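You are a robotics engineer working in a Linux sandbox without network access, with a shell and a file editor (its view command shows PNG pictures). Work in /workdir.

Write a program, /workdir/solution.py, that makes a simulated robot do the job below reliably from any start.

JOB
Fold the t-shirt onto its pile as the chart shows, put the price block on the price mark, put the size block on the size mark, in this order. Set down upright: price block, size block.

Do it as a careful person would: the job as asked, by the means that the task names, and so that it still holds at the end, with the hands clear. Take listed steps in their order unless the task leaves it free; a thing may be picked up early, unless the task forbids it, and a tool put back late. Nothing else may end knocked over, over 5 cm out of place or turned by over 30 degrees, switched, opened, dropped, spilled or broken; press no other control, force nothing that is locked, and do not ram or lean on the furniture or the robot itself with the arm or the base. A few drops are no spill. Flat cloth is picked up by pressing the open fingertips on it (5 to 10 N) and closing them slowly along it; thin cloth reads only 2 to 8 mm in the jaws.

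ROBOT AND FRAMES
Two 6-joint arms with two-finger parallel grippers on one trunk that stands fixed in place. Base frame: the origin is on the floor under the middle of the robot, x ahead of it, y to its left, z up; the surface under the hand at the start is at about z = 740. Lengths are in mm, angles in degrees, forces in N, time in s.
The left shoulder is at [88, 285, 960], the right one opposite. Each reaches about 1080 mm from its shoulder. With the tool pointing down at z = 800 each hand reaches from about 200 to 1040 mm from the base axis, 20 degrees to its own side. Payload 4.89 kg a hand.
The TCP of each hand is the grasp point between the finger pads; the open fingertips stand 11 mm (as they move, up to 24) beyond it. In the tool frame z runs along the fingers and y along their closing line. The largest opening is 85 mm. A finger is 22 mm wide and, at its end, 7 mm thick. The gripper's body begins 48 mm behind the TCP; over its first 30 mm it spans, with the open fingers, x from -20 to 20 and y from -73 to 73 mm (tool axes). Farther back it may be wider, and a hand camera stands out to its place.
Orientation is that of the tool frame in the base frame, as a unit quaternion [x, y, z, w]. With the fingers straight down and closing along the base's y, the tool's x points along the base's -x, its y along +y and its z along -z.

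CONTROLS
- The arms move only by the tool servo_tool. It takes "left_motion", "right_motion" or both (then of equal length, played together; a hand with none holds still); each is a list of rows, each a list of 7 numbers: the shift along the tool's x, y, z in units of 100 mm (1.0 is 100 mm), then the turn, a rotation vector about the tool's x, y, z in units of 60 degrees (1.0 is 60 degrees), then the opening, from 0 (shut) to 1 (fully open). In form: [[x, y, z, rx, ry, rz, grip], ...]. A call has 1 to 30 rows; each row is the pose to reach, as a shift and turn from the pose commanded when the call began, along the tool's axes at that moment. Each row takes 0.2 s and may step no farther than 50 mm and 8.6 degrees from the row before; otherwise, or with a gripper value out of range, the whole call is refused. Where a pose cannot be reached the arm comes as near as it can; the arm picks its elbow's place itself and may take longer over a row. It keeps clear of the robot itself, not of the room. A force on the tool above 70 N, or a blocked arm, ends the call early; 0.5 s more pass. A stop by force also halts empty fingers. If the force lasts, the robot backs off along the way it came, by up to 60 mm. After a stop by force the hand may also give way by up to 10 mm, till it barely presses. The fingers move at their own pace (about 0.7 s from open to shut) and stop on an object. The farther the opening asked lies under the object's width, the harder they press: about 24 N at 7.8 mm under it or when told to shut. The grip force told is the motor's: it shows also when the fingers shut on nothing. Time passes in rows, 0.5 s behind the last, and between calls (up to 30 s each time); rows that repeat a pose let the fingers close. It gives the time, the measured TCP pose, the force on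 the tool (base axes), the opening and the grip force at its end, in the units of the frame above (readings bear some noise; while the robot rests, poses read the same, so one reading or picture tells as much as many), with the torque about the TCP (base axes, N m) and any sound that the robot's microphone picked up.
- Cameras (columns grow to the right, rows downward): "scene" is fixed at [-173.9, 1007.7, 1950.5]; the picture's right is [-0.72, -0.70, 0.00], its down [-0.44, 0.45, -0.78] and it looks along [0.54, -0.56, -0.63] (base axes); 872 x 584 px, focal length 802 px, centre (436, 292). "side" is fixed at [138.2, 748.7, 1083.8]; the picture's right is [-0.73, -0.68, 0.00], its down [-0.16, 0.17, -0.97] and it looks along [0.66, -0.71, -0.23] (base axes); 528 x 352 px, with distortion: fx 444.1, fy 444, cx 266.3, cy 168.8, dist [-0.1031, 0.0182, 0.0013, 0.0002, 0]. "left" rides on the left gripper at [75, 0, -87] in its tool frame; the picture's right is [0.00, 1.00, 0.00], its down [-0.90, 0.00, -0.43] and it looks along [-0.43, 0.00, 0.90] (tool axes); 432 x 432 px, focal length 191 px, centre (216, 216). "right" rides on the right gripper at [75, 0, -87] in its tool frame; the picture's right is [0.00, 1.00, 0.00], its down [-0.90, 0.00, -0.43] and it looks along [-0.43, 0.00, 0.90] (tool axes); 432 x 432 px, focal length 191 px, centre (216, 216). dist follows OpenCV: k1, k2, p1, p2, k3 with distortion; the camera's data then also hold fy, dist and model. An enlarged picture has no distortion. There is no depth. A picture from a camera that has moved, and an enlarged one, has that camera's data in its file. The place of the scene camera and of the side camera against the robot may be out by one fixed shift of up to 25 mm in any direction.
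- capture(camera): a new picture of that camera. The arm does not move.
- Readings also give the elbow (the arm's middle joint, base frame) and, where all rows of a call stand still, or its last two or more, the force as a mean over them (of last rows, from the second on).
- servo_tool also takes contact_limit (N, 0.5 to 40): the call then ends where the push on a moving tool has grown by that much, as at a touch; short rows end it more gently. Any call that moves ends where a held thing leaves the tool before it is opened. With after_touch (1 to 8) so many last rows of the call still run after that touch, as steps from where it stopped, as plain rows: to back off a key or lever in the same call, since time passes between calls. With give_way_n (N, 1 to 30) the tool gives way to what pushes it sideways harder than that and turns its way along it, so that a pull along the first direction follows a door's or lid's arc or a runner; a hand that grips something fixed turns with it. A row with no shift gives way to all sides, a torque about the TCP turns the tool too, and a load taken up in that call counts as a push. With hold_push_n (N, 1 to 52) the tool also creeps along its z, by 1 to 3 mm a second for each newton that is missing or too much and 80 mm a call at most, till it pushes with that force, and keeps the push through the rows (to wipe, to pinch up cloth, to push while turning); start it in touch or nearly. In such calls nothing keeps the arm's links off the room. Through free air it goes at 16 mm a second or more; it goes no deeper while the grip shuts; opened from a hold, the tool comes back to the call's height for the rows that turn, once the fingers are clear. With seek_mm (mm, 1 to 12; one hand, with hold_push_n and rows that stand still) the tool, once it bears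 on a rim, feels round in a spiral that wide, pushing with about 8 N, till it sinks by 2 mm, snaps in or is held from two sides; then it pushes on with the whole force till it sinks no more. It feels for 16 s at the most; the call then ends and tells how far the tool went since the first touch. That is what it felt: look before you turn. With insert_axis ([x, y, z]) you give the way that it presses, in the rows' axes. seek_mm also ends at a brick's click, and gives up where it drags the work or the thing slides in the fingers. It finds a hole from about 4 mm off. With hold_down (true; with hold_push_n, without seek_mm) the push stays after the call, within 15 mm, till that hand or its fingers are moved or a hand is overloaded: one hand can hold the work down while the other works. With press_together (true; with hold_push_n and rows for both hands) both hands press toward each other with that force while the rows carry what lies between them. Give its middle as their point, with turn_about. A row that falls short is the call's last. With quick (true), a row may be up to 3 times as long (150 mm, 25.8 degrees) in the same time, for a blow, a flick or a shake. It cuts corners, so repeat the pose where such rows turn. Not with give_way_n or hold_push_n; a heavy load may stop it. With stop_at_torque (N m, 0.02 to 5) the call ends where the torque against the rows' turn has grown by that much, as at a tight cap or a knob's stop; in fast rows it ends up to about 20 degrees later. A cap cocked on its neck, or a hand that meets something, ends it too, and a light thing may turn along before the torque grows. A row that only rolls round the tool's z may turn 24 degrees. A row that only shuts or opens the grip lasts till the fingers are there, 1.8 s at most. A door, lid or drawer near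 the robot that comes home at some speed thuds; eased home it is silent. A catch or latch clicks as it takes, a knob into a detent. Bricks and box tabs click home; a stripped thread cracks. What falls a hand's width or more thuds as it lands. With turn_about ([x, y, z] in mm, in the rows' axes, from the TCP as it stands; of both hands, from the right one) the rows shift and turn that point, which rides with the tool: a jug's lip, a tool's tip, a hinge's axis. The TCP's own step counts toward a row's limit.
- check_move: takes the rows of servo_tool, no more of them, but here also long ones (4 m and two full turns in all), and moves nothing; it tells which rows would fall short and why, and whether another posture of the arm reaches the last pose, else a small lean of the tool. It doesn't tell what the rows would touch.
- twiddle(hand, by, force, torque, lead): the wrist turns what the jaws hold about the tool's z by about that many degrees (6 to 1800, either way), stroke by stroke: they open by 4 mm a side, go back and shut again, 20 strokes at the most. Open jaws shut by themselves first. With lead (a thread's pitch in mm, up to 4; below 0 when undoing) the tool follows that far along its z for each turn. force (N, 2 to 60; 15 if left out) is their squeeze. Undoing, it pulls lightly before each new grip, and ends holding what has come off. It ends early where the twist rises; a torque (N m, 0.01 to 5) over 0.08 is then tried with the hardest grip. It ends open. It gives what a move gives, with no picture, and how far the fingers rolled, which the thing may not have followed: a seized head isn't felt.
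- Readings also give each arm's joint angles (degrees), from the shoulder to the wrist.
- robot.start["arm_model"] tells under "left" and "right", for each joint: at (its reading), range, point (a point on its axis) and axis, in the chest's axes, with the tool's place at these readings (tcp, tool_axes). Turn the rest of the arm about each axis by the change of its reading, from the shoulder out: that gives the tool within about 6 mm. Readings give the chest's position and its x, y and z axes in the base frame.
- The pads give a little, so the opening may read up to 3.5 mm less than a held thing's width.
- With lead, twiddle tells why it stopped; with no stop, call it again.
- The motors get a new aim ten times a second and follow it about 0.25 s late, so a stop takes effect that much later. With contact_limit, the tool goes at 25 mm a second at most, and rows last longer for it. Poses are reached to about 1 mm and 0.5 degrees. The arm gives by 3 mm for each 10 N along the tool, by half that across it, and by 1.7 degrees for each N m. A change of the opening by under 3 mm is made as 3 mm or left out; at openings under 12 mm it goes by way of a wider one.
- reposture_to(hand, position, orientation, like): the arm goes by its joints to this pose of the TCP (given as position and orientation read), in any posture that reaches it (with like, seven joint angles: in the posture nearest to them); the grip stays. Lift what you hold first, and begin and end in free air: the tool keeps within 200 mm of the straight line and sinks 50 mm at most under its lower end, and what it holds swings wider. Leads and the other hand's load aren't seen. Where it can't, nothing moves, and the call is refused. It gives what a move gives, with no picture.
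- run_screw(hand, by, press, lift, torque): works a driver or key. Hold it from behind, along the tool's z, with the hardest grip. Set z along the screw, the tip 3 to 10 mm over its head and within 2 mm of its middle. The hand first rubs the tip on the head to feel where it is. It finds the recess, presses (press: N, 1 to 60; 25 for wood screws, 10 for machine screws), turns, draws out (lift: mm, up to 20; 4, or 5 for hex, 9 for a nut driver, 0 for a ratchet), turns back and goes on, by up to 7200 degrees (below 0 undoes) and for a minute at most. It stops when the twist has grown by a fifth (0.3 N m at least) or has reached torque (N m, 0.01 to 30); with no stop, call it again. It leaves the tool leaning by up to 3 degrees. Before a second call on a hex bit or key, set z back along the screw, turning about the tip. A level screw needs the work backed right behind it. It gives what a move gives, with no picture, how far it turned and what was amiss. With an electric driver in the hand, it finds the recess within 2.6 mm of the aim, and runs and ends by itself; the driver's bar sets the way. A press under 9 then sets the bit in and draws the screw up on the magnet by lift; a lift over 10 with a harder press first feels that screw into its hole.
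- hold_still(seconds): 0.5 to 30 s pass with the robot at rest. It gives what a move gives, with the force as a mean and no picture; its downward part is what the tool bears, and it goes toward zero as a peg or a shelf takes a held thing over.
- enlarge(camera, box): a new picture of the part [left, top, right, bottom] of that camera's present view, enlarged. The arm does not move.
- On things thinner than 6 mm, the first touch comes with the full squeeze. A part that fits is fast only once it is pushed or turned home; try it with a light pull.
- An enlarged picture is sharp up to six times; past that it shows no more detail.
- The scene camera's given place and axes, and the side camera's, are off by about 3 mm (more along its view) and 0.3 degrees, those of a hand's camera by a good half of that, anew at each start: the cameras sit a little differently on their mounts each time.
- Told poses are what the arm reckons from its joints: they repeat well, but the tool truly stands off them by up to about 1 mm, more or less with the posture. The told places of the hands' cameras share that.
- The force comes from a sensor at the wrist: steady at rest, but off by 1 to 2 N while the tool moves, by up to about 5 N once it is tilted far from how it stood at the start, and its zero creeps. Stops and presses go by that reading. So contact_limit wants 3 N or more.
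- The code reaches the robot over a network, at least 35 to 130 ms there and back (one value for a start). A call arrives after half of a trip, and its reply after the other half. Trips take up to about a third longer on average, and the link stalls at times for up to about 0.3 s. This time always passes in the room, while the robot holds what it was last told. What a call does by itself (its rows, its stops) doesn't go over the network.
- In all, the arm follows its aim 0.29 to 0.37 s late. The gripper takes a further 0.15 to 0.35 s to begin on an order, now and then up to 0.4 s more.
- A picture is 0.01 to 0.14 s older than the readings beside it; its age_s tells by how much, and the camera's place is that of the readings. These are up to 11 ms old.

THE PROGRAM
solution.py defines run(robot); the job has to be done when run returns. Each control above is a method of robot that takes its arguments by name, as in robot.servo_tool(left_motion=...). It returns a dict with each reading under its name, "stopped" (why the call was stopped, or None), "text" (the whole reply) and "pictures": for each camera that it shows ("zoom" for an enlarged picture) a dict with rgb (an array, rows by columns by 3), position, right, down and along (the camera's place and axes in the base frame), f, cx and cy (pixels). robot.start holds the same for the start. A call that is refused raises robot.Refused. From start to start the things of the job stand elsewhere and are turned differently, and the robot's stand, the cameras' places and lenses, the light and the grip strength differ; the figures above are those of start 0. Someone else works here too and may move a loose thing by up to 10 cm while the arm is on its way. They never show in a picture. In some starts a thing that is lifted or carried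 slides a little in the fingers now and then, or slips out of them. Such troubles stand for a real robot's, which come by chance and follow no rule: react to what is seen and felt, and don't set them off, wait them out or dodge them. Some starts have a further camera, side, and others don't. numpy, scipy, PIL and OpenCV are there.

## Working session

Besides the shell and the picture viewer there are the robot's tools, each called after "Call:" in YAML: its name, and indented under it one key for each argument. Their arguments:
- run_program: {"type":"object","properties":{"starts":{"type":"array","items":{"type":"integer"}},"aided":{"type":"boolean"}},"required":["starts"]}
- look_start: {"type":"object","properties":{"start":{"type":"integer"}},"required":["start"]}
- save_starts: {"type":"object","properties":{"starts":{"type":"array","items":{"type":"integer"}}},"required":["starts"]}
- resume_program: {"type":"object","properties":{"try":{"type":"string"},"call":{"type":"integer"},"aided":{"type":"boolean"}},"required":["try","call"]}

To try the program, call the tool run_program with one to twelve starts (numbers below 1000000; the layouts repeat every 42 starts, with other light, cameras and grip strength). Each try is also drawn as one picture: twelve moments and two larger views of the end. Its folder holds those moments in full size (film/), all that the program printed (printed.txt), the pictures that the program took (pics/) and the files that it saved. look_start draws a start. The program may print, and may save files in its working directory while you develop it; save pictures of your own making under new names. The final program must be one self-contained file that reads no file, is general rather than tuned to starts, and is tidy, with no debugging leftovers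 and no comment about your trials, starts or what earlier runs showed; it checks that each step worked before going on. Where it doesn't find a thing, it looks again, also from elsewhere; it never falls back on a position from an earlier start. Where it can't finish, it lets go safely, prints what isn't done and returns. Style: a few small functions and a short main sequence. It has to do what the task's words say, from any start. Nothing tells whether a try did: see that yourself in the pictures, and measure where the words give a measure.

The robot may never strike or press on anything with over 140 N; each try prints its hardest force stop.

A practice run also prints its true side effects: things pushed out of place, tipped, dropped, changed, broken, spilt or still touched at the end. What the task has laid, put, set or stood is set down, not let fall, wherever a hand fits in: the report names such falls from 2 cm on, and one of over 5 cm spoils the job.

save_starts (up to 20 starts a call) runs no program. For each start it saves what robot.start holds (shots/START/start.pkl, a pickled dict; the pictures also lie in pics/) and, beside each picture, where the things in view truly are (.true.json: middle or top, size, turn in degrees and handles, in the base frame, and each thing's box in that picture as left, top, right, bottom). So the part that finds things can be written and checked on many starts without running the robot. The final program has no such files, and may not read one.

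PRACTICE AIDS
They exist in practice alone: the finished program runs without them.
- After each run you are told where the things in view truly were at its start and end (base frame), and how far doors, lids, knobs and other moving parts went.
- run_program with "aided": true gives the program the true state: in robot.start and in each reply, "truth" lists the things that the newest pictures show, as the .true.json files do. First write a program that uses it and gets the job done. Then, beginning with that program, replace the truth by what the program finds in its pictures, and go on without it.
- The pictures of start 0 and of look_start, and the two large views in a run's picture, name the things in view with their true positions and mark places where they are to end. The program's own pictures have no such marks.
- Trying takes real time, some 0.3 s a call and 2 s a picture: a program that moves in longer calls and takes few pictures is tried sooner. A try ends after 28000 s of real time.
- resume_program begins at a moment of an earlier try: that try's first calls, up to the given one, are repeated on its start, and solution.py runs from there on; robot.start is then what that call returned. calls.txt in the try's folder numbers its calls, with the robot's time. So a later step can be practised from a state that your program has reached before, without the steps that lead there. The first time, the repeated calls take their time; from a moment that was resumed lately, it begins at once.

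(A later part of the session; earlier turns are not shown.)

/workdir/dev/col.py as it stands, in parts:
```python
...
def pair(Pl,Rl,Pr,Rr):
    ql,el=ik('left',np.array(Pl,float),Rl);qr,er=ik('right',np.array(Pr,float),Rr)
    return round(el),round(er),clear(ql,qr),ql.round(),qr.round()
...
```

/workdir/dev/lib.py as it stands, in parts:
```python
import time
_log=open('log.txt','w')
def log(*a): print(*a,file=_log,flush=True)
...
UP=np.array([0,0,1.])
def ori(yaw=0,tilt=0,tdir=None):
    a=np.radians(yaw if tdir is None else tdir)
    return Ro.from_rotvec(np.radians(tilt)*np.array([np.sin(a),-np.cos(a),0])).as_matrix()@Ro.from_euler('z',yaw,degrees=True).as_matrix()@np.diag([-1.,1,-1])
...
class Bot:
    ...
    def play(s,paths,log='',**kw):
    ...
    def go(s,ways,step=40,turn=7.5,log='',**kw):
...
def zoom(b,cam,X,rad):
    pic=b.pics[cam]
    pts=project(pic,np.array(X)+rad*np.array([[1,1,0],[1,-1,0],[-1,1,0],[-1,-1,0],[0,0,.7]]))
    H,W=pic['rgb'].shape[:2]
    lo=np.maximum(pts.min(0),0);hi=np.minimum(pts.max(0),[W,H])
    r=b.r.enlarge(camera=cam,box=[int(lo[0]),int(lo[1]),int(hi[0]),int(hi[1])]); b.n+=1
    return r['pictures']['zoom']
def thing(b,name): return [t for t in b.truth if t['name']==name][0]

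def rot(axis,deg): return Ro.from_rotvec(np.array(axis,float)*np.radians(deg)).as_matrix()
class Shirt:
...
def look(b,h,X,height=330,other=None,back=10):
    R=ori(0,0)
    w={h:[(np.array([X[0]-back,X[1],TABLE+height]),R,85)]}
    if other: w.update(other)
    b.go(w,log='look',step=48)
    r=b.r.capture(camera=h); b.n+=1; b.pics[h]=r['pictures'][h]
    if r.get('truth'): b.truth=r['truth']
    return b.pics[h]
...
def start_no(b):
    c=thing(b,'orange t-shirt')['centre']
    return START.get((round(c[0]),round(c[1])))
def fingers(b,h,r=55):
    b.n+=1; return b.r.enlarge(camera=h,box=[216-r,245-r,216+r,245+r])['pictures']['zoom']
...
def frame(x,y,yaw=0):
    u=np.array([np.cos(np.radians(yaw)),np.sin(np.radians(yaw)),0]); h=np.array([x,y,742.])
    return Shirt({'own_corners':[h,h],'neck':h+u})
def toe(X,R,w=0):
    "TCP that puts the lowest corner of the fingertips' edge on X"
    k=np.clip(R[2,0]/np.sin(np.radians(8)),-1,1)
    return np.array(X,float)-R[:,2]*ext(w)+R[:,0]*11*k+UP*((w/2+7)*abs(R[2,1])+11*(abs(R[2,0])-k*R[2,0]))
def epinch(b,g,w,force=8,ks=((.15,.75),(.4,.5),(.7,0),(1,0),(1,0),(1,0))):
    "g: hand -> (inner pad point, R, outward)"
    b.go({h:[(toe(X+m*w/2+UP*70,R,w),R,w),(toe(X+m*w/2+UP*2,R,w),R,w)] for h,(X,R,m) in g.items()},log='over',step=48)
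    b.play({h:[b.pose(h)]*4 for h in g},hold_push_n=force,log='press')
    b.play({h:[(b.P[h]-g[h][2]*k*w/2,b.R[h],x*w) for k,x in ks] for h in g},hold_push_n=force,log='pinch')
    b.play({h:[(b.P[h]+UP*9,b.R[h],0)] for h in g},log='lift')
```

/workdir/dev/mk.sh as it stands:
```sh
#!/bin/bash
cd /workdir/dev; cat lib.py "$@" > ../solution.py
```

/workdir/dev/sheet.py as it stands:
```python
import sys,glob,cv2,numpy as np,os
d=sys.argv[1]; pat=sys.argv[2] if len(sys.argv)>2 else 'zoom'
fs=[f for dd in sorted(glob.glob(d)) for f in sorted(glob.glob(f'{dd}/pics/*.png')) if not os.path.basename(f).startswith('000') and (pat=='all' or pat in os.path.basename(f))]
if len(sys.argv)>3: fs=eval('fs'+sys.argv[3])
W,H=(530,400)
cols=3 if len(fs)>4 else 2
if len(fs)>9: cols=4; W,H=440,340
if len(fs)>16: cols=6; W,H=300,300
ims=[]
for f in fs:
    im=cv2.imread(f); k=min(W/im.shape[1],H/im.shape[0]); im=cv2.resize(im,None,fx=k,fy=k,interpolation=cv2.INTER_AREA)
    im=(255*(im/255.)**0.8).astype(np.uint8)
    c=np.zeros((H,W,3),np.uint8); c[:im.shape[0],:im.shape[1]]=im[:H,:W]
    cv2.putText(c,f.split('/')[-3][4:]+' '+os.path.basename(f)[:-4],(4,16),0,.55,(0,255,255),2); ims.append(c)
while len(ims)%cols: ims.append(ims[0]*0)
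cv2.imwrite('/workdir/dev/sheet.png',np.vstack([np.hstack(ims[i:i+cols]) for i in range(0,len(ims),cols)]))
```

View /workdir/dev/t.png

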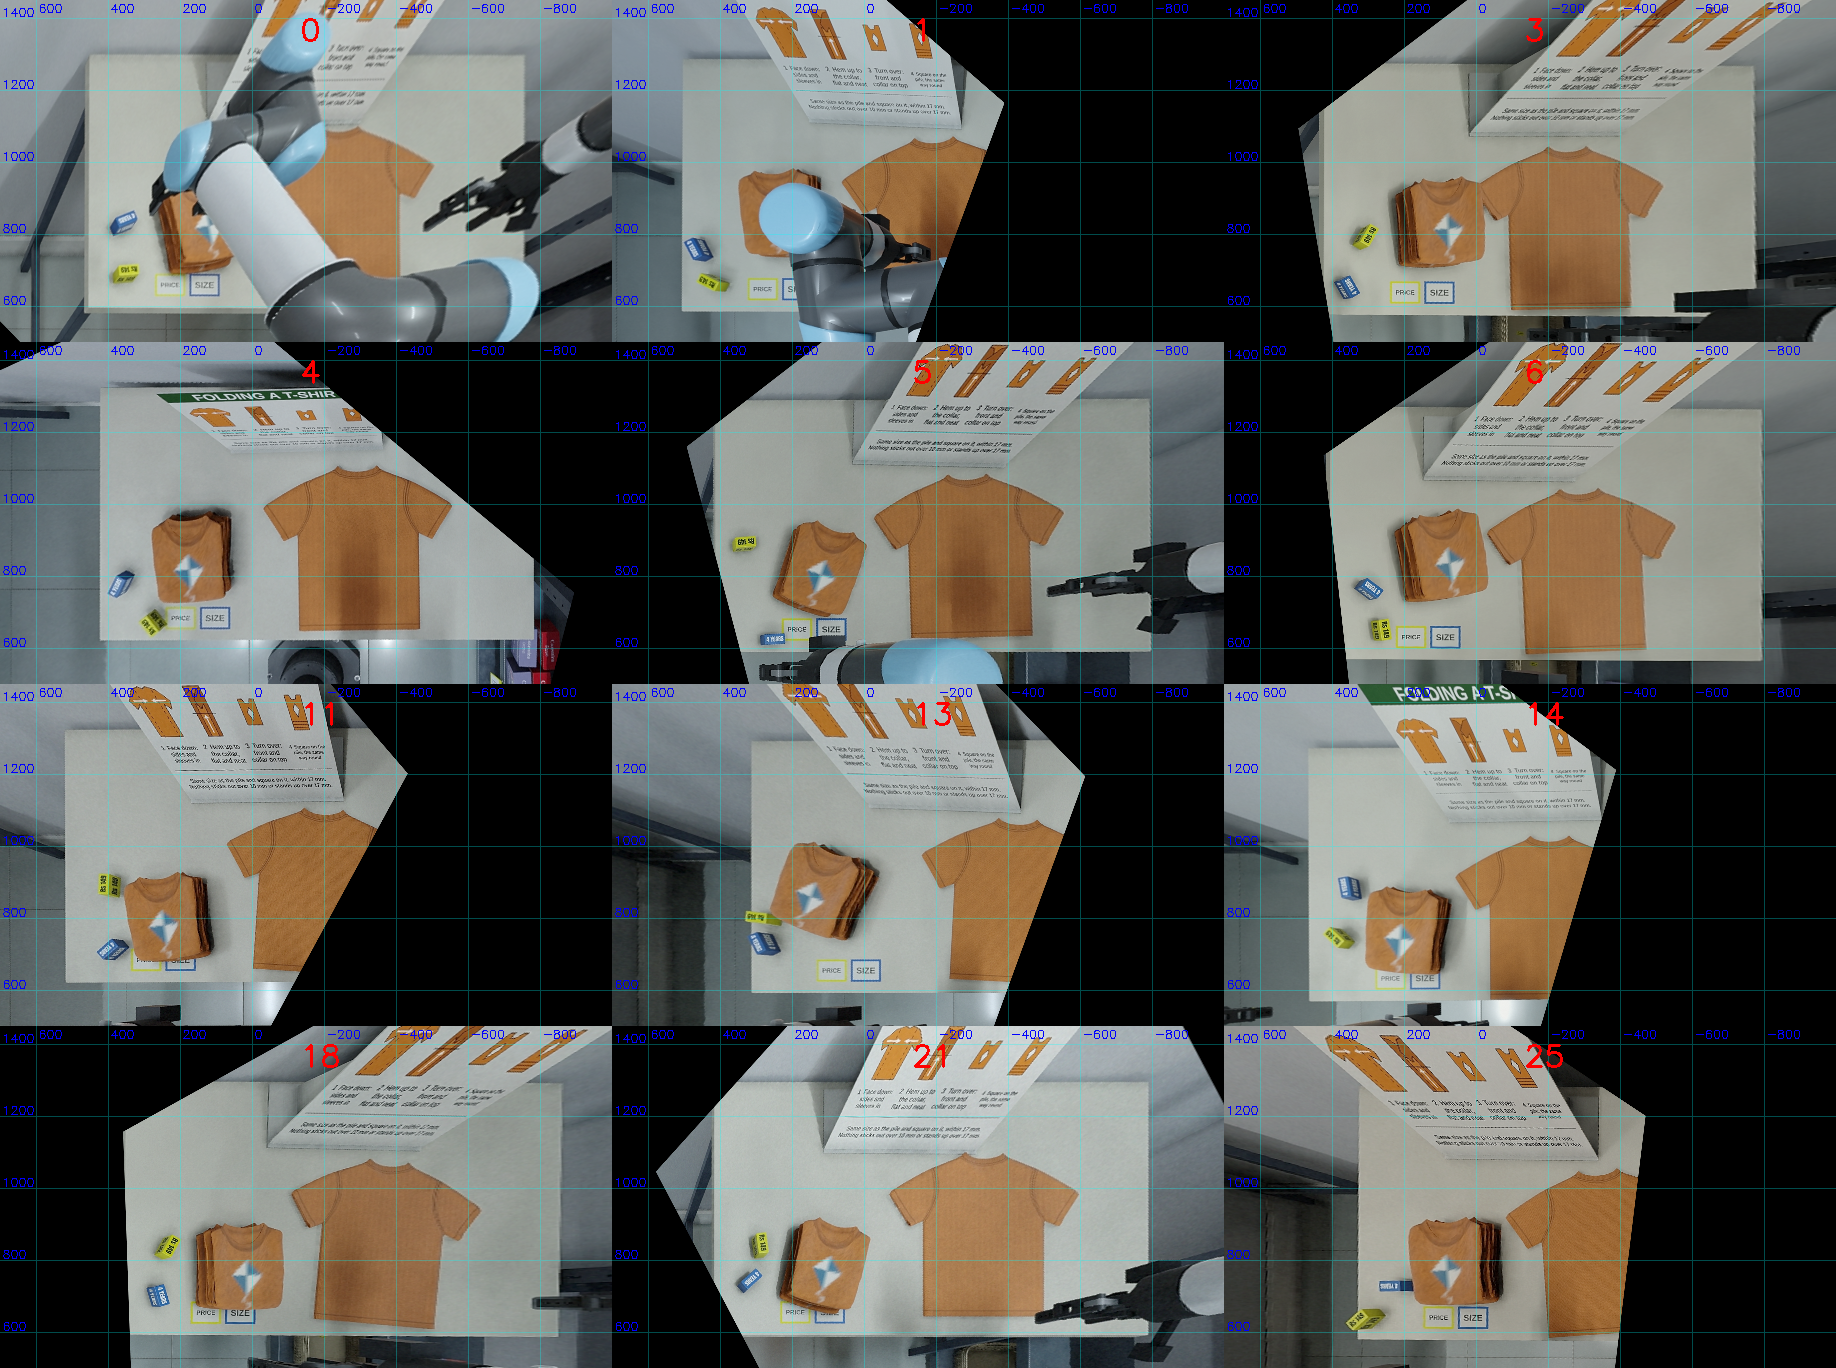

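```bash
cd /workdir/dev; cat > /tmp/k1.py <<'EOF'
import sys; sys.path.insert(0,'/workdir/dev')
from col import pair
exec(open('/workdir/dev/lib.py').read().replace("open('log.txt','w')","None"))
import itertools
def cfg(hx,yc,th,aL,tL,yL,p0,yaw,dep,tR,w=38):
    S=frame(hx,yc,th); F=92
    nn=np.array([-np.sin(np.radians(yaw)),np.cos(np.radians(yaw))])
    G={'right':(np.array(p0)-dep*nn,yaw,tR),'left':(np.array([aL,141]),yL,tL)}
    out=[]
    for t in (-1,0,.5,1):
        Q={}
        for h,(p,y,tl) in G.items():
            if t<=0:
                R=ori(S.yaw+y,tl); m=R[:,1].copy(); R=rot(np.cross(m,UP),-3)@R
                Q[h]=(toe(S(*p)+m*w/2+UP*(-30*t),R,w),R)
            else:
                r=p[1]-F; R=ori(S.yaw+y*(1-2*t),tl); Q[h]=(toe(S(p[0],F+r*np.cos(t*np.pi),6+.8*r*np.sin(t*np.pi)),R),R)
        e=pair(*Q['left'],*Q['right']); out.append((e[0],e[1],e[2][0],int(e[3][2]),int(e[4][2])))
    return out
for hx,aL in((637,14),(607,44),(587,14),(557,44)):
  for yc in(-300,-360,-420):
    for tL in (38,50):
      for p0,yaw,dep,tR in(((349,248),-35,28,28),):
        print(hx,yc,tL,yaw,cfg(hx,yc,0,aL,tL,0,p0,yaw,dep,tR))
EOF
python /tmp/k1.py
```

```text
637 -300 38 -35 [(0, 111, -31, 85, 2), (0, 105, -33, 84, 2), (0, 0, 92, 71, 54), (0, 0, 89, 60, 59)]
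637 -300 50 -35 [(0, 111, -62, 86, 2), (0, 105, -60, 86, 2), (0, 0, 106, 74, 54), (0, 0, 100, 62, 59)]
637 -360 38 -35 [(0, 0, -43, 74, 15), (0, 0, -37, 74, 16), (0, 0, 98, 58, 58), (0, 0, 77, 44, 59)]
637 -360 50 -35 [(0, 0, -36, 76, 15), (0, 0, -21, 75, 16), (0, 0, 106, 61, 58), (0, 0, 88, 47, 59)]
637 -420 38 -35 [(0, 0, -12, 62, 31), (0, 0, 0, 61, 31), (0, 0, 95, 41, 61), (0, 0, 68, 16, 58)]
637 -420 50 -35 [(0, 0, 17, 64, 31), (0, 0, 31, 63, 31), (0, 0, 110, 45, 61), (0, 0, 82, 22, 58)]
607 -300 38 -35 [(0, 0, -15, 85, 16), (0, 0, -11, 84, 17), (0, 0, 114, 71, 62), (0, 0, 111, 60, 67)]
607 -300 50 -35 [(0, 0, -22, 86, 16), (0, 0, -9, 86, 17), (0, 0, 130, 74, 62), (0, 0, 119, 62, 67)]
607 -360 38 -35 [(0, 0, 11, 74, 34), (0, 0, 20, 74, 34), (0, 0, 111, 58, 66), (0, 0, 99, 44, 67)]
607 -360 50 -35 [(0, 0, 30, 76, 34), (0, 0, 43, 75, 34), (0, 0, 128, 61, 66), (0, 0, 107, 47, 67)]
607 -420 38 -35 [(0, 0, 29, 62, 44), (0, 0, 39, 61, 44), (0, 0, 97, 41, 68), (0, 0, 91, 16, 66)]
607 -420 50 -35 [(0, 0, 60, 64, 44), (0, 0, 74, 63, 44), (0, 0, 131, 45, 68), (0, 0, 102, 22, 66)]
587 -300 38 -35 [(0, 0, -15, 91, 29), (0, 0, -3, 91, 29), (0, 0, 111, 78, 67), (0, 0, 96, 68, 72)]
587 -300 50 -35 [(0, 0, 13, 92, 29), (0, 0, 28, 92, 29), (0, 0, 115, 80, 67), (0, 0, 101, 69, 72)]
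587 -360 38 -35 [(0, 0, 18, 81, 42), (0, 0, 31, 80, 42), (0, 0, 108, 65, 71), (0, 0, 83, 53, 72)]
587 -360 50 -35 [(0, 0, 42, 82, 42), (0, 0, 57, 81, 42), (0, 0, 109, 68, 71), (0, 0, 89, 55, 72)]
587 -420 38 -35 [(0, 0, 42, 69, 50), (0, 0, 56, 69, 50), (0, 0, 110, 50, 73), (0, 0, 77, 32, 71)]
587 -420 50 -35 [(0, 0, 62, 71, 50), (0, 0, 76, 70, 50), (0, 0, 110, 53, 73), (0, 0, 86, 35, 71)]
557 -300 38 -35 [(0, 0, 30, 91, 41), (0, 0, 41, 91, 42), (0, 0, 114, 78, 74), (0, 0, 111, 68, 79)]
557 -300 50 -35 [(0, 0, 54, 92, 41), (0, 0, 67, 92, 42), (0, 0, 132, 80, 74), (0, 0, 113, 69, 79)]
557 -360 38 -35 [(0, 0, 54, 81, 51), (0, 0, 66, 80, 51), (0, 0, 113, 65, 78), (0, 0, 99, 53, 79)]
557 -360 50 -35 [(0, 0, 72, 82, 51), (0, 0, 85, 81, 51), (0, 0, 125, 68, 78), (0, 0, 102, 55, 79)]
557 -420 38 -35 [(0, 0, 66, 69, 59), (0, 0, 76, 69, 59), (0, 0, 113, 50, 80), (0, 0, 93, 32, 78)]
557 -420 50 -35 [(0, 0, 86, 71, 59), (0, 0, 99, 70, 59), (0, 0, 125, 53, 80), (0, 0, 99, 35, 78)]
```

```bash
cd /workdir/dev; cat >> lib.py <<'EOF'
BASE={'left':np.array([60,420.]),'right':np.array([60,-420.])}
def heading(h,X): d=np.array(X[:2])-BASE[h]; return np.degrees(np.arctan2(d[1],d[0]))
def fit(pairs):
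    A=np.array([p[0] for p in pairs],float); B=np.array([p[1][:2] for p in pairs],float)
    a=(A-A.mean(0))@[1,1j]; c=(B-B.mean(0))@[1,1j]; z=(a.conj()*c).sum(); z/=abs(z)
    o=B.mean(0)@[1,1j]-z*(A.mean(0)@[1,1j]); f=frame(o.real,o.imag,np.degrees(np.angle(z)))
    log('fit',f.hem.round(),round(f.yaw,1),'res',np.abs(a*z-c).round(1)); return f
def carry(b,S,frames,pts,tilts,force=4):
    "slide the shirt from frame S through frames, pressing at pts"
    def pose(h,Fr,z=0):
        X=Fr(*pts[h],z); R=ori(heading(h,X),tilts[h]); return toe(X,R),R,0
    b.go({h:[pose(h,S,70),pose(h,S,4)] for h in pts},log='over',step=48)
    b.play({h:[b.pose(h)]*3 for h in pts},hold_push_n=force,log='press')
    d={h:b.P[h]-pose(h,S)[0] for h in pts}
    b.go({h:[(pose(h,Fr)[0]+d[h],pose(h,Fr)[1],0) for Fr in frames] for h in pts},step=16,hold_push_n=force,log='slide')
    b.go({h:[(b.P[h]+UP*60,None,None)] for h in pts},log='up')
def sidefold(b,S,sg,G,F=92,w=38,hc=12,comb=10,cam='right'):
    "G: hand -> (edge point, yaw of the closing line, depth, tilt, tool yaw offset)"
    g={};Q={}
    for h,(p0,yaw,dep,tilt,flip) in G.items():
        p=np.array(p0)-dep*np.array([-np.sin(np.radians(yaw)),np.cos(np.radians(yaw))]); Q[h]=p
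        R=ori(S.yaw+sg*yaw+flip,tilt); m=ori(S.yaw+sg*yaw)[:,1]*sg; R=rot(np.cross(m,UP),-3)@R
        g[h]=(S(p[0],sg*p[1]),R,m)
    epinch(b,g,w)
    fingers(b,'right',80)
    paths={}; ends={}
    for h,(p0,yaw,dep,tilt,flip) in G.items():
        p=Q[h]; r=p[1]-F; paths[h]=[]
        for t in np.linspace(0,1,17)[1:]:
            Rt=ori(S.yaw+sg*yaw*(1-2*t)+flip,tilt)
            X=S(p[0],sg*(F+r*np.cos(t*np.pi)),6+(hc-6)*t+.8*r*np.sin(t*np.pi))
            paths[h].append((toe(X,Rt),Rt,0))
        ends[h]=X,Rt,-sg*ori(S.yaw-sg*yaw)[:,1]
    b.play(paths,log='arc')
    fingers(b,'right',120)
    paths={}
    for h,(X,Rt,d) in ends.items():
        paths[h]=[(toe(X+d*k,Rt,24),Rt,24) for k in [0,4,10,12]+list(range(20,comb+13,8))]+[(toe(X+d*(comb+20)+UP*k,Rt,24),Rt,24) for k in (15,60)]
    b.play(paths,log='comb')
def view(b,S,a=220,s=0,rad=230):
    look(b,'right',S(a,s),other={'left':[((550,100,950),ori(-20),0)]})
    zoom(b,'right',S(a,s),rad)
    t=thing(b,'orange t-shirt'); log('truth',t['top_z'],t['own_corners'],t['neck']); return t
FAKE=False
EOF
cat > e9.py <<'EOF'
def run(robot):
    t0=time.time(); FAKE=hasattr(robot,'notes')
    b=Bot(robot); b.pics=dict(robot.start['pictures']); n=start_no(b)
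    edge=thing(b,'price mark')['top'][0]-60
    S=Shirt(thing(b,'orange t-shirt')); T=frame(min(edge+3,607),-390)
    carry(b,S,[T],{'left':(60,60),'right':(330,-60)},{'left':35,'right':20})
    t=view(b,T); c=t['own_corners']
    S=T if FAKE else fit([((0,-167),c[0]),((0,167),c[1]),((341,261),c[2]),((341,-261),c[3]),((440,0),t['neck'])])
    v={3:((349,248),-35,28,28),12:((341,261),-13,32,22),6:((345,255),-25,30,25),5:((353,241),-50,26,25)}[n]
    sidefold(b,S,1,{'right':v+(0,),'left':((max(14,edge+14-S(0,167)[0]),167),0,26,42,0)})
    t=view(b,S); c=t['own_corners']
    if not FAKE: S=fit([((0,-167),c[0]),((341,-261),c[3]),((440,0),t['neck'])])
    c0=S(0,-167); T=frame(edge+185,-130,-75); c1=T(0,-167); fr=[]
    for k in np.linspace(0,1,9)[1:]:
        f=frame(0,0,S.yaw+(T.yaw-S.yaw)*k); c=c0+(c1-c0)*k-np.array([40*np.sin(np.pi*k),0,0])-f(0,-167); fr.append(frame(c[0],c[1],f.yaw))
    carry(b,S,fr,{'left':(50,0),'right':(370,-100)},{'left':35,'right':20})
    t=view(b,T); c=t['own_corners']
    S=T if FAKE else fit([((0,-167),c[0]),((341,-261),c[3]),((440,0),t['neck'])])
    v={3:((352,243),-58.5,26,0),12:((349,248),-35,28,0),6:((345,255),-25,30,0),5:((360,230),-58.5,26,0)}[n]
    sidefold(b,S,-1,{'right':v+(0,),'left':((22,167),0,26,25,0)})
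    t=view(b,S); zoom(b,'right',S(340,0),100)
    log('wall',round(time.time()-t0))
EOF
./mk.sh e9.py; python fake.py 3 12 5 6
```

```text
start 3 time 52 calls 37
call 8: short {} clear (17, 'w3', 'elbow', 7) q [ 49.  60.  75. 167. 119.  42.] [ 15.  69.  45. 131. 113.  46.]
start 12 time 52 calls 37

start 5 time 53 calls 37
call 8: short {} clear (-23, 'w3', 'elbow', 7) q [ 49.  60.  75. 167. 119.  42.] [ 15.  74.  32. 114. 114.  62.]
call 9: short {} clear (17, 'w3', 'elbow', 0) q [ 49.  60.  75. 167. 119.  42.] [ 15.  74.  32. 114. 114.  62.]
call 10: short {} clear (21, 'w3', 'elbow', 0) q [ 50.  62.  71. 165. 119.  43.] [ 14.  70.  40. 119. 114.  62.]
call 15: short {} clear (24, 'w3', 'upper', 6) q [ 56.  73.  34. 134. 124.  48.] [-17.  57.  56. 123.  67. -65.]
start 6 time 52 calls 37
```

```bash
cd /workdir/dev; sed -i 's/toe(X+m\*w\/2+UP\*70,R,w)/toe(X+m*w\/2+UP*40,R,w)/' lib.py; sed -i 's/5:((353,241),-50,26,25)/5:((353,241),-45,26,30)/; s/,0,26,42,0)/,0,26,45,0)/' e9.py; ./mk.sh e9.py; python fake.py 3 5
```

```text
start 3 time 52 calls 37

start 5 time 52 calls 37
call 8: short {} clear (21, 'w3', 'upper', 7) q [ 50.  61.  75. 171. 121.  41.] [ 16.  72.  39. 124. 117.  56.]
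```

Call:
run_program:
  starts: [3,12,5,6]
  aided: true

```text
start 3: the program ran to its end; ended at 60 s after 37 calls; force stops 0; side effects: none; picture: runs/011_start3/film.png
truly, at the start (base frame, mm): orange t-shirt middle [835.0, -262.0, 742.0], its own corners (two of the hem, then the upper outer ends) [[608.0, -434.0, 742.0], [600.0, -101.0, 742.0], [944.0, -7.0, 743.0], [956.0, -512.0, 743.0]], the middle of its top edge [1038.0, -257.0, 742.0], 100% lying open; price block middle [794.0, 312.0, 757.0], turned 150.0 degrees; price mark top [647.0, 190.0, 740.0], turned -90.0 degrees; size block middle [657.0, 362.0, 757.0], turned 30.0 degrees; size mark top [647.0, 95.0, 740.0], turned -90.0 degrees; folded orange t-shirt middle [827.0, 129.0, 792.0], turned -86.0 degrees; folded orange t-shirt middle [840.0, 131.0, 771.0], turned -85.0 degrees; folded orange t-shirt middle [834.0, 134.0, 750.0], turned -88.0 degrees
truly, at the end (base frame, mm): orange t-shirt middle [854.0, -351.0, 744.0], its own corners (two of the hem, then the upper outer ends) [[730.0, -137.0, 752.0], [971.0, -102.0, 742.0], [1107.0, -431.0, 752.0], [621.0, -477.0, 742.0]], the middle of its top edge [871.0, -552.0, 742.0], 95% lying open; price block middle [794.0, 312.0, 757.0], turned 150.0 degrees; price mark top [647.0, 190.0, 740.0], turned -90.0 degrees; size block middle [657.0, 362.0, 757.0], turned 30.0 degrees; size mark top [647.0, 95.0, 740.0], turned -90.0 degrees; folded orange t-shirt middle [827.0, 129.0, 792.0], turned -86.0 degrees; folded orange t-shirt middle [840.0, 131.0, 771.0], turned -85.0 degrees; folded orange t-shirt middle [834.0, 134.0, 750.0], turned -88.0 degrees; folding chart middle [1169.0, -196.0, 879.0], turned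 -90.0 degrees

start 12: the program ran to its end; ended at 62 s after 37 calls; force stops 0; side effects: none; picture: runs/011_start12/film.png
truly, at the start (base frame, mm): orange t-shirt middle [840.0, -269.0, 742.0], its own corners (two of the hem, then the upper outer ends) [[620.0, -451.0, 742.0], [598.0, -119.0, 742.0], [938.0, -9.0, 743.0], [972.0, -513.0, 743.0]], the middle of its top edge [1042.0, -255.0, 742.0], 100% lying open; price block middle [767.0, 283.0, 757.0], turned -113.0 degrees; price mark top [647.0, 190.0, 740.0], turned -90.0 degrees; size block middle [885.0, 335.0, 757.0], turned -173.0 degrees; size mark top [647.0, 95.0, 740.0], turned -90.0 degrees; folded orange t-shirt middle [795.0, 112.0, 792.0], turned -84.0 degrees; folded orange t-shirt middle [808.0, 116.0, 771.0], turned -83.0 degrees; folded orange t-shirt middle [801.0, 119.0, 750.0], turned -86.0 degrees
truly, at the end (base frame, mm): orange t-shirt middle [821.0, -372.0, 745.0], its own corners (two of the hem, then the upper outer ends) [[660.0, -178.0, 742.0], [959.0, -165.0, 742.0], [823.0, -478.0, 762.0], [633.0, -519.0, 741.0]], the middle of its top edge [890.0, -554.0, 742.0], 75% lying open; price block middle [767.0, 283.0, 757.0], turned -113.0 degrees; price mark top [647.0, 190.0, 740.0], turned -90.0 degrees; size block middle [885.0, 335.0, 757.0], turned -173.0 degrees; size mark top [647.0, 95.0, 740.0], turned -90.0 degrees; folded orange t-shirt middle [795.0, 112.0, 792.0], turned -84.0 degrees; folded orange t-shirt middle [808.0, 116.0, 771.0], turned -83.0 degrees; folded orange t-shirt middle [801.0, 119.0, 750.0], turned -86.0 degrees

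start 5: the program ran to its end; ended at 64 s after 37 calls; force stops 0; side effects: none; picture: runs/011_start5/film.png
truly, at the start (base frame, mm): orange t-shirt middle [856.0, -284.0, 742.0], its own corners (two of the hem, then the upper outer ends) [[629.0, -457.0, 742.0], [620.0, -124.0, 742.0], [964.0, -29.0, 742.0], [977.0, -533.0, 743.0]], the middle of its top edge [1059.0, -279.0, 742.0], 100% lying open; price block middle [878.0, 340.0, 757.0], turned 94.0 degrees; price mark top [647.0, 190.0, 740.0], turned -90.0 degrees; size block middle [618.0, 264.0, 757.0], turned -87.0 degrees; size mark top [647.0, 95.0, 740.0], turned -90.0 degrees; folded orange t-shirt middle [806.0, 144.0, 792.0], turned -109.0 degrees; folded orange t-shirt middle [814.0, 137.0, 771.0], turned -108.0 degrees
truly, at the end (base frame, mm): orange t-shirt middle [851.0, -350.0, 747.0], its own corners (two of the hem, then the upper outer ends) [[651.0, -279.0, 742.0], [854.0, -87.0, 742.0], [1091.0, -358.0, 743.0], [905.0, -449.0, 758.0]], the middle of its top edge [895.0, -538.0, 742.0], 73% lying open; price block middle [878.0, 340.0, 757.0], turned 94.0 degrees; price mark top [647.0, 190.0, 740.0], turned -90.0 degrees; size block middle [618.0, 264.0, 757.0], turned -87.0 degrees; size mark top [647.0, 95.0, 740.0], turned -90.0 degrees; folded orange t-shirt middle [806.0, 144.0, 792.0], turned -109.0 degrees; folded orange t-shirt middle [814.0, 137.0, 771.0], turned -108.0 degrees; folded orange t-shirt middle [809.0, 146.0, 750.0], turned -110.0 degrees

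start 6: the program ran to its end; ended at 63 s after 37 calls; force stops 0; side effects: none; picture: runs/011_start6/film.png
truly, at the start (base frame, mm): orange t-shirt middle [840.0, -281.0, 742.0], its own corners (two of the hem, then the upper outer ends) [[616.0, -458.0, 742.0], [601.0, -125.0, 742.0], [943.0, -24.0, 743.0], [966.0, -528.0, 743.0]], the middle of its top edge [1043.0, -272.0, 742.0], 100% lying open; price block middle [666.0, 284.0, 757.0], turned -170.0 degrees; price mark top [647.0, 190.0, 740.0], turned -90.0 degrees; size block middle [775.0, 318.0, 757.0], turned 53.0 degrees; size mark top [647.0, 95.0, 740.0], turned -90.0 degrees; folded orange t-shirt middle [860.0, 139.0, 792.0], turned -80.0 degrees; folded orange t-shirt middle [872.0, 144.0, 771.0], turned -79.0 degrees
truly, at the end (base frame, mm): orange t-shirt middle [813.0, -371.0, 746.0], its own corners (two of the hem, then the upper outer ends) [[651.0, -164.0, 742.0], [918.0, -147.0, 759.0], [824.0, -464.0, 769.0], [629.0, -520.0, 741.0]], the middle of its top edge [887.0, -552.0, 742.0], 75% lying open; price block middle [666.0, 284.0, 757.0], turned -170.0 degrees; price mark top [647.0, 190.0, 740.0], turned -90.0 degrees; size block middle [775.0, 318.0, 757.0], turned 53.0 degrees; size mark top [647.0, 95.0, 740.0], turned -90.0 degrees; folded orange t-shirt middle [860.0, 139.0, 792.0], turned -80.0 degrees; folded orange t-shirt middle [872.0, 144.0, 771.0], turned -79.0 degrees; folded orange t-shirt middle [865.0, 149.0, 750.0], turned -82.0 degrees
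```

```bash
cd /workdir; for s in 3 12 5 6; do echo == $s; grep -E "pinch|fit|truth|wall|slide|arc" runs/011_start$s/log.txt | cut -c1-150; done; python dev/sheet.py 'runs/011*' zoom
```

```text
== 3
[3] slide t=7.2 l [644.1, -323.2, 775.9] err [-4.1  3.6  7.1] F [-1.2, 0.3, -0.2] w 0.0 f 29.6  real 10.8
[3] slide t=7.2 r [924.3, -448.7, 768.3] err [0.7 1.1 0. ] F [-0.8, 1.7, 6.2] w 0.0 f 29.1  real 10.8
truth 747.0 [[576.0, -451.0, 741.0], [673.0, -134.0, 742.0], [1027.0, -154.0, 742.0], [883.0, -632.0, 741.0]] [1037.0, -419.0, 742.0]
[10] pinch t=17.5 r [925.8, -164.0, 766.1] err [1.2 0.3 0.1] F [-1.0, 2.8, 5.7] w 0.0 f 29.1  real 8.1
[10] pinch t=17.5 l [600.2, -246.9, 765.1] err [ 1.   0.1 -0.2] F [-3.7, 4.0, 6.2] w 0.0 f 27.9  real 8.1
[13] arc t=22.4 r [922.5, -432.0, 779.4] err [ 0.8 -0.   1. ] F [-0.4, -0.2, -0.6] w 0.0 f 28.2  real 5.7
[13] arc t=22.4 l [594.7, -347.6, 776.8] err [-0.1 -0.6  0. ] F [-1.0, 1.4, 0.8] w 0.0 f 28.5  real 5.7
truth 748.0 [[576.0, -451.0, 741.0], [673.0, -134.0, 742.0], [1027.0, -154.0, 742.0], [883.0, -632.0, 741.0]] [1037.0, -419.0, 742.0]
[21] slide t=38.4 l [782.3, -178.4, 768.2] err [ 1.3 -1.9 -0.6] F [-1.1, -1.8, 4.1] w 0.0 f 28.9  real 30.8
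[21] slide t=38.4 r [782.6, -514.5, 767.7] err [ 7.4 -1.1 -0.5] F [2.7, -1.9, 22.4] w 0.0 f 29.2  real 30.8
truth 773.0 [[727.0, -140.0, 753.0], [971.0, -102.0, 742.0], [1107.0, -431.0, 752.0], [621.0, -477.0, 742.0]] [871.0, -552.0, 742.0]
[28] pinch t=48.5 r [635.6, -510.8, 764.2] err [-0.2 -1.6  0.4] F [-2.2, -3.9, 6.5] w 0.0 f 28.7  real 2.3
[28] pinch t=48.5 l [640.0, -191.1, 766.7] err [-0.7 -0.9  0.3] F [-4.3, 0.5, 6.7] w 0.0 f 26.8  real 2.3
[31] arc t=53.5 r [901.7, -436.9, 778.5] err [ 0.5 -0.1  2.5] F [-0.2, 0.0, 0.2] w 0.0 f 28.9  real 5.7
[31] arc t=53.5 l [736.9, -162.9, 779.0] err [ 0.8 -0.7  0.6] F [-0.6, 0.4, 0.6] w 0.0 f 27.0  real 5.7
truth 774.0 [[730.0, -137.0, 752.0], [971.0, -102.0, 742.0], [1107.0, -431.0, 752.0], [621.0, -477.0, 742.0]] [871.0, -552.0, 742.0]
wall 151
== 12
[3] slide t=7.8 l [647.2, -326.9, 769.2] err [-0.8  0.7  1.5] F [1.1, -0.8, 0.4] w 0.0 f 17.5  real 12.5
[3] slide t=7.8 r [925.1, -448.5, 768.1] err [1.4 0.6 0.2] F [0.6, 3.2, 8.1] w 0.0 f 15.3  real 12.5
truth 747.0 [[582.0, -508.0, 742.0], [624.0, -183.0, 742.0], [978.0, -141.0, 742.0], [915.0, -637.0, 742.0]] [1033.0, -401.0, 742.0]
[10] pinch t=18.1 r [929.2, -158.8, 767.5] err [1.1 0.6 1.7] F [0.8, 2.9, 8.6] w 1.6 f 20.7  real 15.7
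[10] pinch t=18.1 l [599.1, -246.9, 764.0] err [ 1.8  0.7 -0.4] F [0.6, 2.9, 10.0] w 0.0 f 15.5  real 15.7
[13] arc t=22.9 r [924.9, -435.7, 778.5] err [-0.1 -0.1  0.1] F [0.3, 1.6, 1.0] w 1.6 f 20.9  real 35.7
[13] arc t=22.9 l [594.6, -347.7, 777.7] err [-0.2 -0.7  0.9] F [1.3, -1.5, 2.5] w 0.0 f 14.9  real 35.7
truth 775.0 [[586.0, -501.0, 742.0], [697.0, -195.0, 744.0], [942.0, -433.0, 764.0], [916.0, -632.0, 742.0]] [1035.0, -393.0, 742.0]
[21] slide t=39.2 l [784.1, -180.3, 767.0] err [ 2.4 -2.8 -0.3] F [0.8, -3.4, 7.5] w 0.0 f 15.6  real 30.5
[21] slide t=39.2 r [780.8, -514.5, 767.5] err [ 7.2 -0.7 -0.9] F [5.0, -0.9, 22.2] w 0.0 f 17.1  real 30.5
truth 774.0 [[669.0, -194.0, 742.0], [959.0, -165.0, 742.0], [824.0, -477.0, 762.0], [633.0, -515.0, 742.0]] [891.0, -553.0, 742.0]
[28] pinch t=50.9 r [640.5, -511.0, 765.7] err [-0.2 -0.4  2. ] F [-1.2, -1.4, 7.4] w 0.0 f 15.8  real 12.3
[28] pinch t=50.9 l [640.2, -192.1, 765.9] err [-1.3 -0.8  0.2] F [-4.3, -1.9, 8.1] w 0.0 f 16.3  real 12.3
[31] arc t=55.7 r [897.5, -440.8, 775.9] err [-0.3  0.2 -0.1] F [0.3, 0.0, 0.1] w 0.0 f 15.1  real 7.4
[31] arc t=55.7 l [735.6, -161.7, 779.7] err [-0.5  0.5  1.3] F [0.9, -0.6, 0.1] w 0.0 f 17.1  real 7.4
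truth 774.0 [[660.0, -178.0, 742.0], [959.0, -165.0, 742.0], [823.0, -478.0, 762.0], [633.0, -519.0, 741.0]] [890.0, -554.0, 742.0]
wall 234
== 5
[3] slide t=8.2 l [647.2, -326.7, 767.8] err [-1.5  1.3 -0.1] F [-2.3, -0.3, -0.4] w 0.0 f 24.0  real 14.0
[3] slide t=8.2 r [925.7, -448.4, 768.4] err [ 1.5  1.1 -0.1] F [-1.1, 3.4, 9.4] w 0.0 f 22.4  real 14.0
truth 748.0 [[590.0, -538.0, 742.0], [602.0, -212.0, 742.0], [951.0, -137.0, 742.0], [933.0, -637.0, 742.0]] [1029.0, -392.0, 742.0]
[10] pinch t=18.9 r [924.4, -184.7, 803.2] err [ 2.4 -3.4 -7.4] F [-0.5, 0.8, -0.3] w 0.0 f 21.9  real 1.7
[10] pinch t=18.9 l [600.8, -246.5, 799.1] err [ 1.9  0.  -2.2] F [-3.0, -0.2, -0.2] w 0.0 f 21.4  real 1.7
[13] arc t=24.0 r [923.6, -430.8, 777.4] err [ 0.7 -0.4 -0.9] F [-1.7, -0.1, -1.6] w 0.0 f 21.7  real 3.3
[13] arc t=24.0 l [595.6, -347.2, 776.0] err [ 0.8 -0.2 -0.8] F [-3.3, 0.2, 0.1] w 0.0 f 22.2  real 3.3
truth 748.0 [[590.0, -538.0, 742.0], [602.0, -212.0, 742.0], [951.0, -137.0, 742.0], [933.0, -637.0, 742.0]] [1029.0, -392.0, 742.0]
[21] slide t=40.8 l [784.7, -179.6, 767.4] err [ 0.9 -2.2 -0.1] F [-3.9, -2.5, 4.0] w 0.0 f 23.9  real 28.2
[21] slide t=40.8 r [782.8, -515.1, 767.6] err [ 7.2 -1.4 -0.5] F [3.5, -0.4, 21.7] w 0.0 f 24.0  real 28.2
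truth 779.0 [[663.0, -275.0, 742.0], [853.0, -87.0, 742.0], [1091.0, -358.0, 743.0], [637.0, -535.0, 742.0]] [895.0, -538.0, 742.0]
[28] pinch t=51.4 r [651.0, -514.0, 765.9] err [ 0.3 -0.4  2. ] F [-0.6, -1.8, 6.6] w 3.6 f 30.2  real 12.8
[28] pinch t=51.4 l [641.2, -191.6, 766.0] err [-2.3 -1.9  0.1] F [-5.5, -1.1, 6.0] w 0.0 f 22.3  real 12.8
[31] arc t=56.6 r [891.2, -448.5, 776.2] err [ 0.5 -0.6  0.2] F [0.5, 0.4, 0.3] w 3.3 f 29.7  real 21.0
[31] arc t=56.6 l [736.2, -162.1, 779.7] err [0.1 0.1 1.3] F [-1.1, -0.3, -1.4] w 0.0 f 22.6  real 21.0
truth 780.0 [[651.0, -279.0, 742.0], [854.0, -87.0, 742.0], [1091.0, -358.0, 743.0], [905.0, -449.0, 758.0]] [895.0, -538.0, 742.0]
wall 180
== 6
[3] slide t=7.4 l [647.4, -326.2, 770.2] err [-1.6  2.   2.5] F [0.5, 1.0, 0.2] w 0.0 f 32.9  real 10.8
[3] slide t=7.4 r [924.3, -449.3, 768.0] err [ 1.8  0.9 -0.9] F [0.2, 2.2, 7.9] w 0.0 f 33.2  real 10.8
truth 748.0 [[584.0, -520.0, 742.0], [615.0, -193.0, 742.0], [967.0, -139.0, 742.0], [920.0, -638.0, 742.0]] [1031.0, -398.0, 742.0]
[10] pinch t=17.9 r [925.0, -161.4, 767.7] err [0.6 0.5 1.5] F [0.6, 2.0, 8.8] w 2.0 f 43.5  real 10.1
[10] pinch t=17.9 l [600.5, -247.6, 764.2] err [ 2.6  0.2 -0.2] F [-1.0, 6.1, 8.9] w 0.0 f 1.8  real 10.1
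[13] arc t=23.0 r [921.8, -433.4, 780.1] err [-0.4  0.5  1.7] F [-0.9, -0.3, 0.3] w 1.6 f 44.2  real 19.4
[13] arc t=23.0 l [594.6, -347.9, 777.4] err [-0.2 -0.9  0.6] F [0.6, 0.3, -0.4] w 0.0 f 1.7  real 19.4
truth 773.0 [[586.0, -514.0, 742.0], [664.0, -227.0, 760.0], [932.0, -432.0, 770.0], [921.0, -637.0, 742.0]] [1032.0, -394.0, 742.0]
[21] slide t=38.6 l [783.9, -179.6, 767.2] err [ 1.1 -2.4 -0.4] F [-0.7, -0.2, 3.9] w 0.0 f 35.2  real 29.1
[21] slide t=38.6 r [781.6, -514.7, 767.7] err [ 6.4 -0.9 -0.6] F [4.3, -2.7, 20.4] w 0.0 f 35.0  real 29.1
truth 774.0 [[664.0, -158.0, 742.0], [917.0, -146.0, 759.0], [826.0, -468.0, 770.0], [630.0, -516.0, 742.0]] [894.0, -551.0, 742.0]
[28] pinch t=50.2 r [637.3, -510.7, 765.7] err [-0.3 -0.7  1.9] F [-1.1, -2.2, 7.7] w 0.0 f 35.6  real 12.0
[28] pinch t=50.2 l [639.5, -192.4, 765.9] err [-1.  -0.4  0.1] F [-4.0, 1.7, 8.8] w 0.0 f 33.5  real 12.0
[31] arc t=56.0 r [900.6, -440.1, 776.8] err [ 0.3 -0.4  0.8] F [-0.5, 0.1, 0.4] w 0.0 f 35.0  real 9.3
[31] arc t=56.0 l [736.6, -162.3, 778.8] err [ 0.5 -0.1  0.4] F [0.2, 0.6, 0.6] w 0.0 f 33.3  real 9.3
truth 773.0 [[651.0, -164.0, 742.0], [918.0, -147.0, 759.0], [824.0, -464.0, 769.0], [629.0, -520.0, 741.0]] [887.0, -552.0, 742.0]
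wall 203
```

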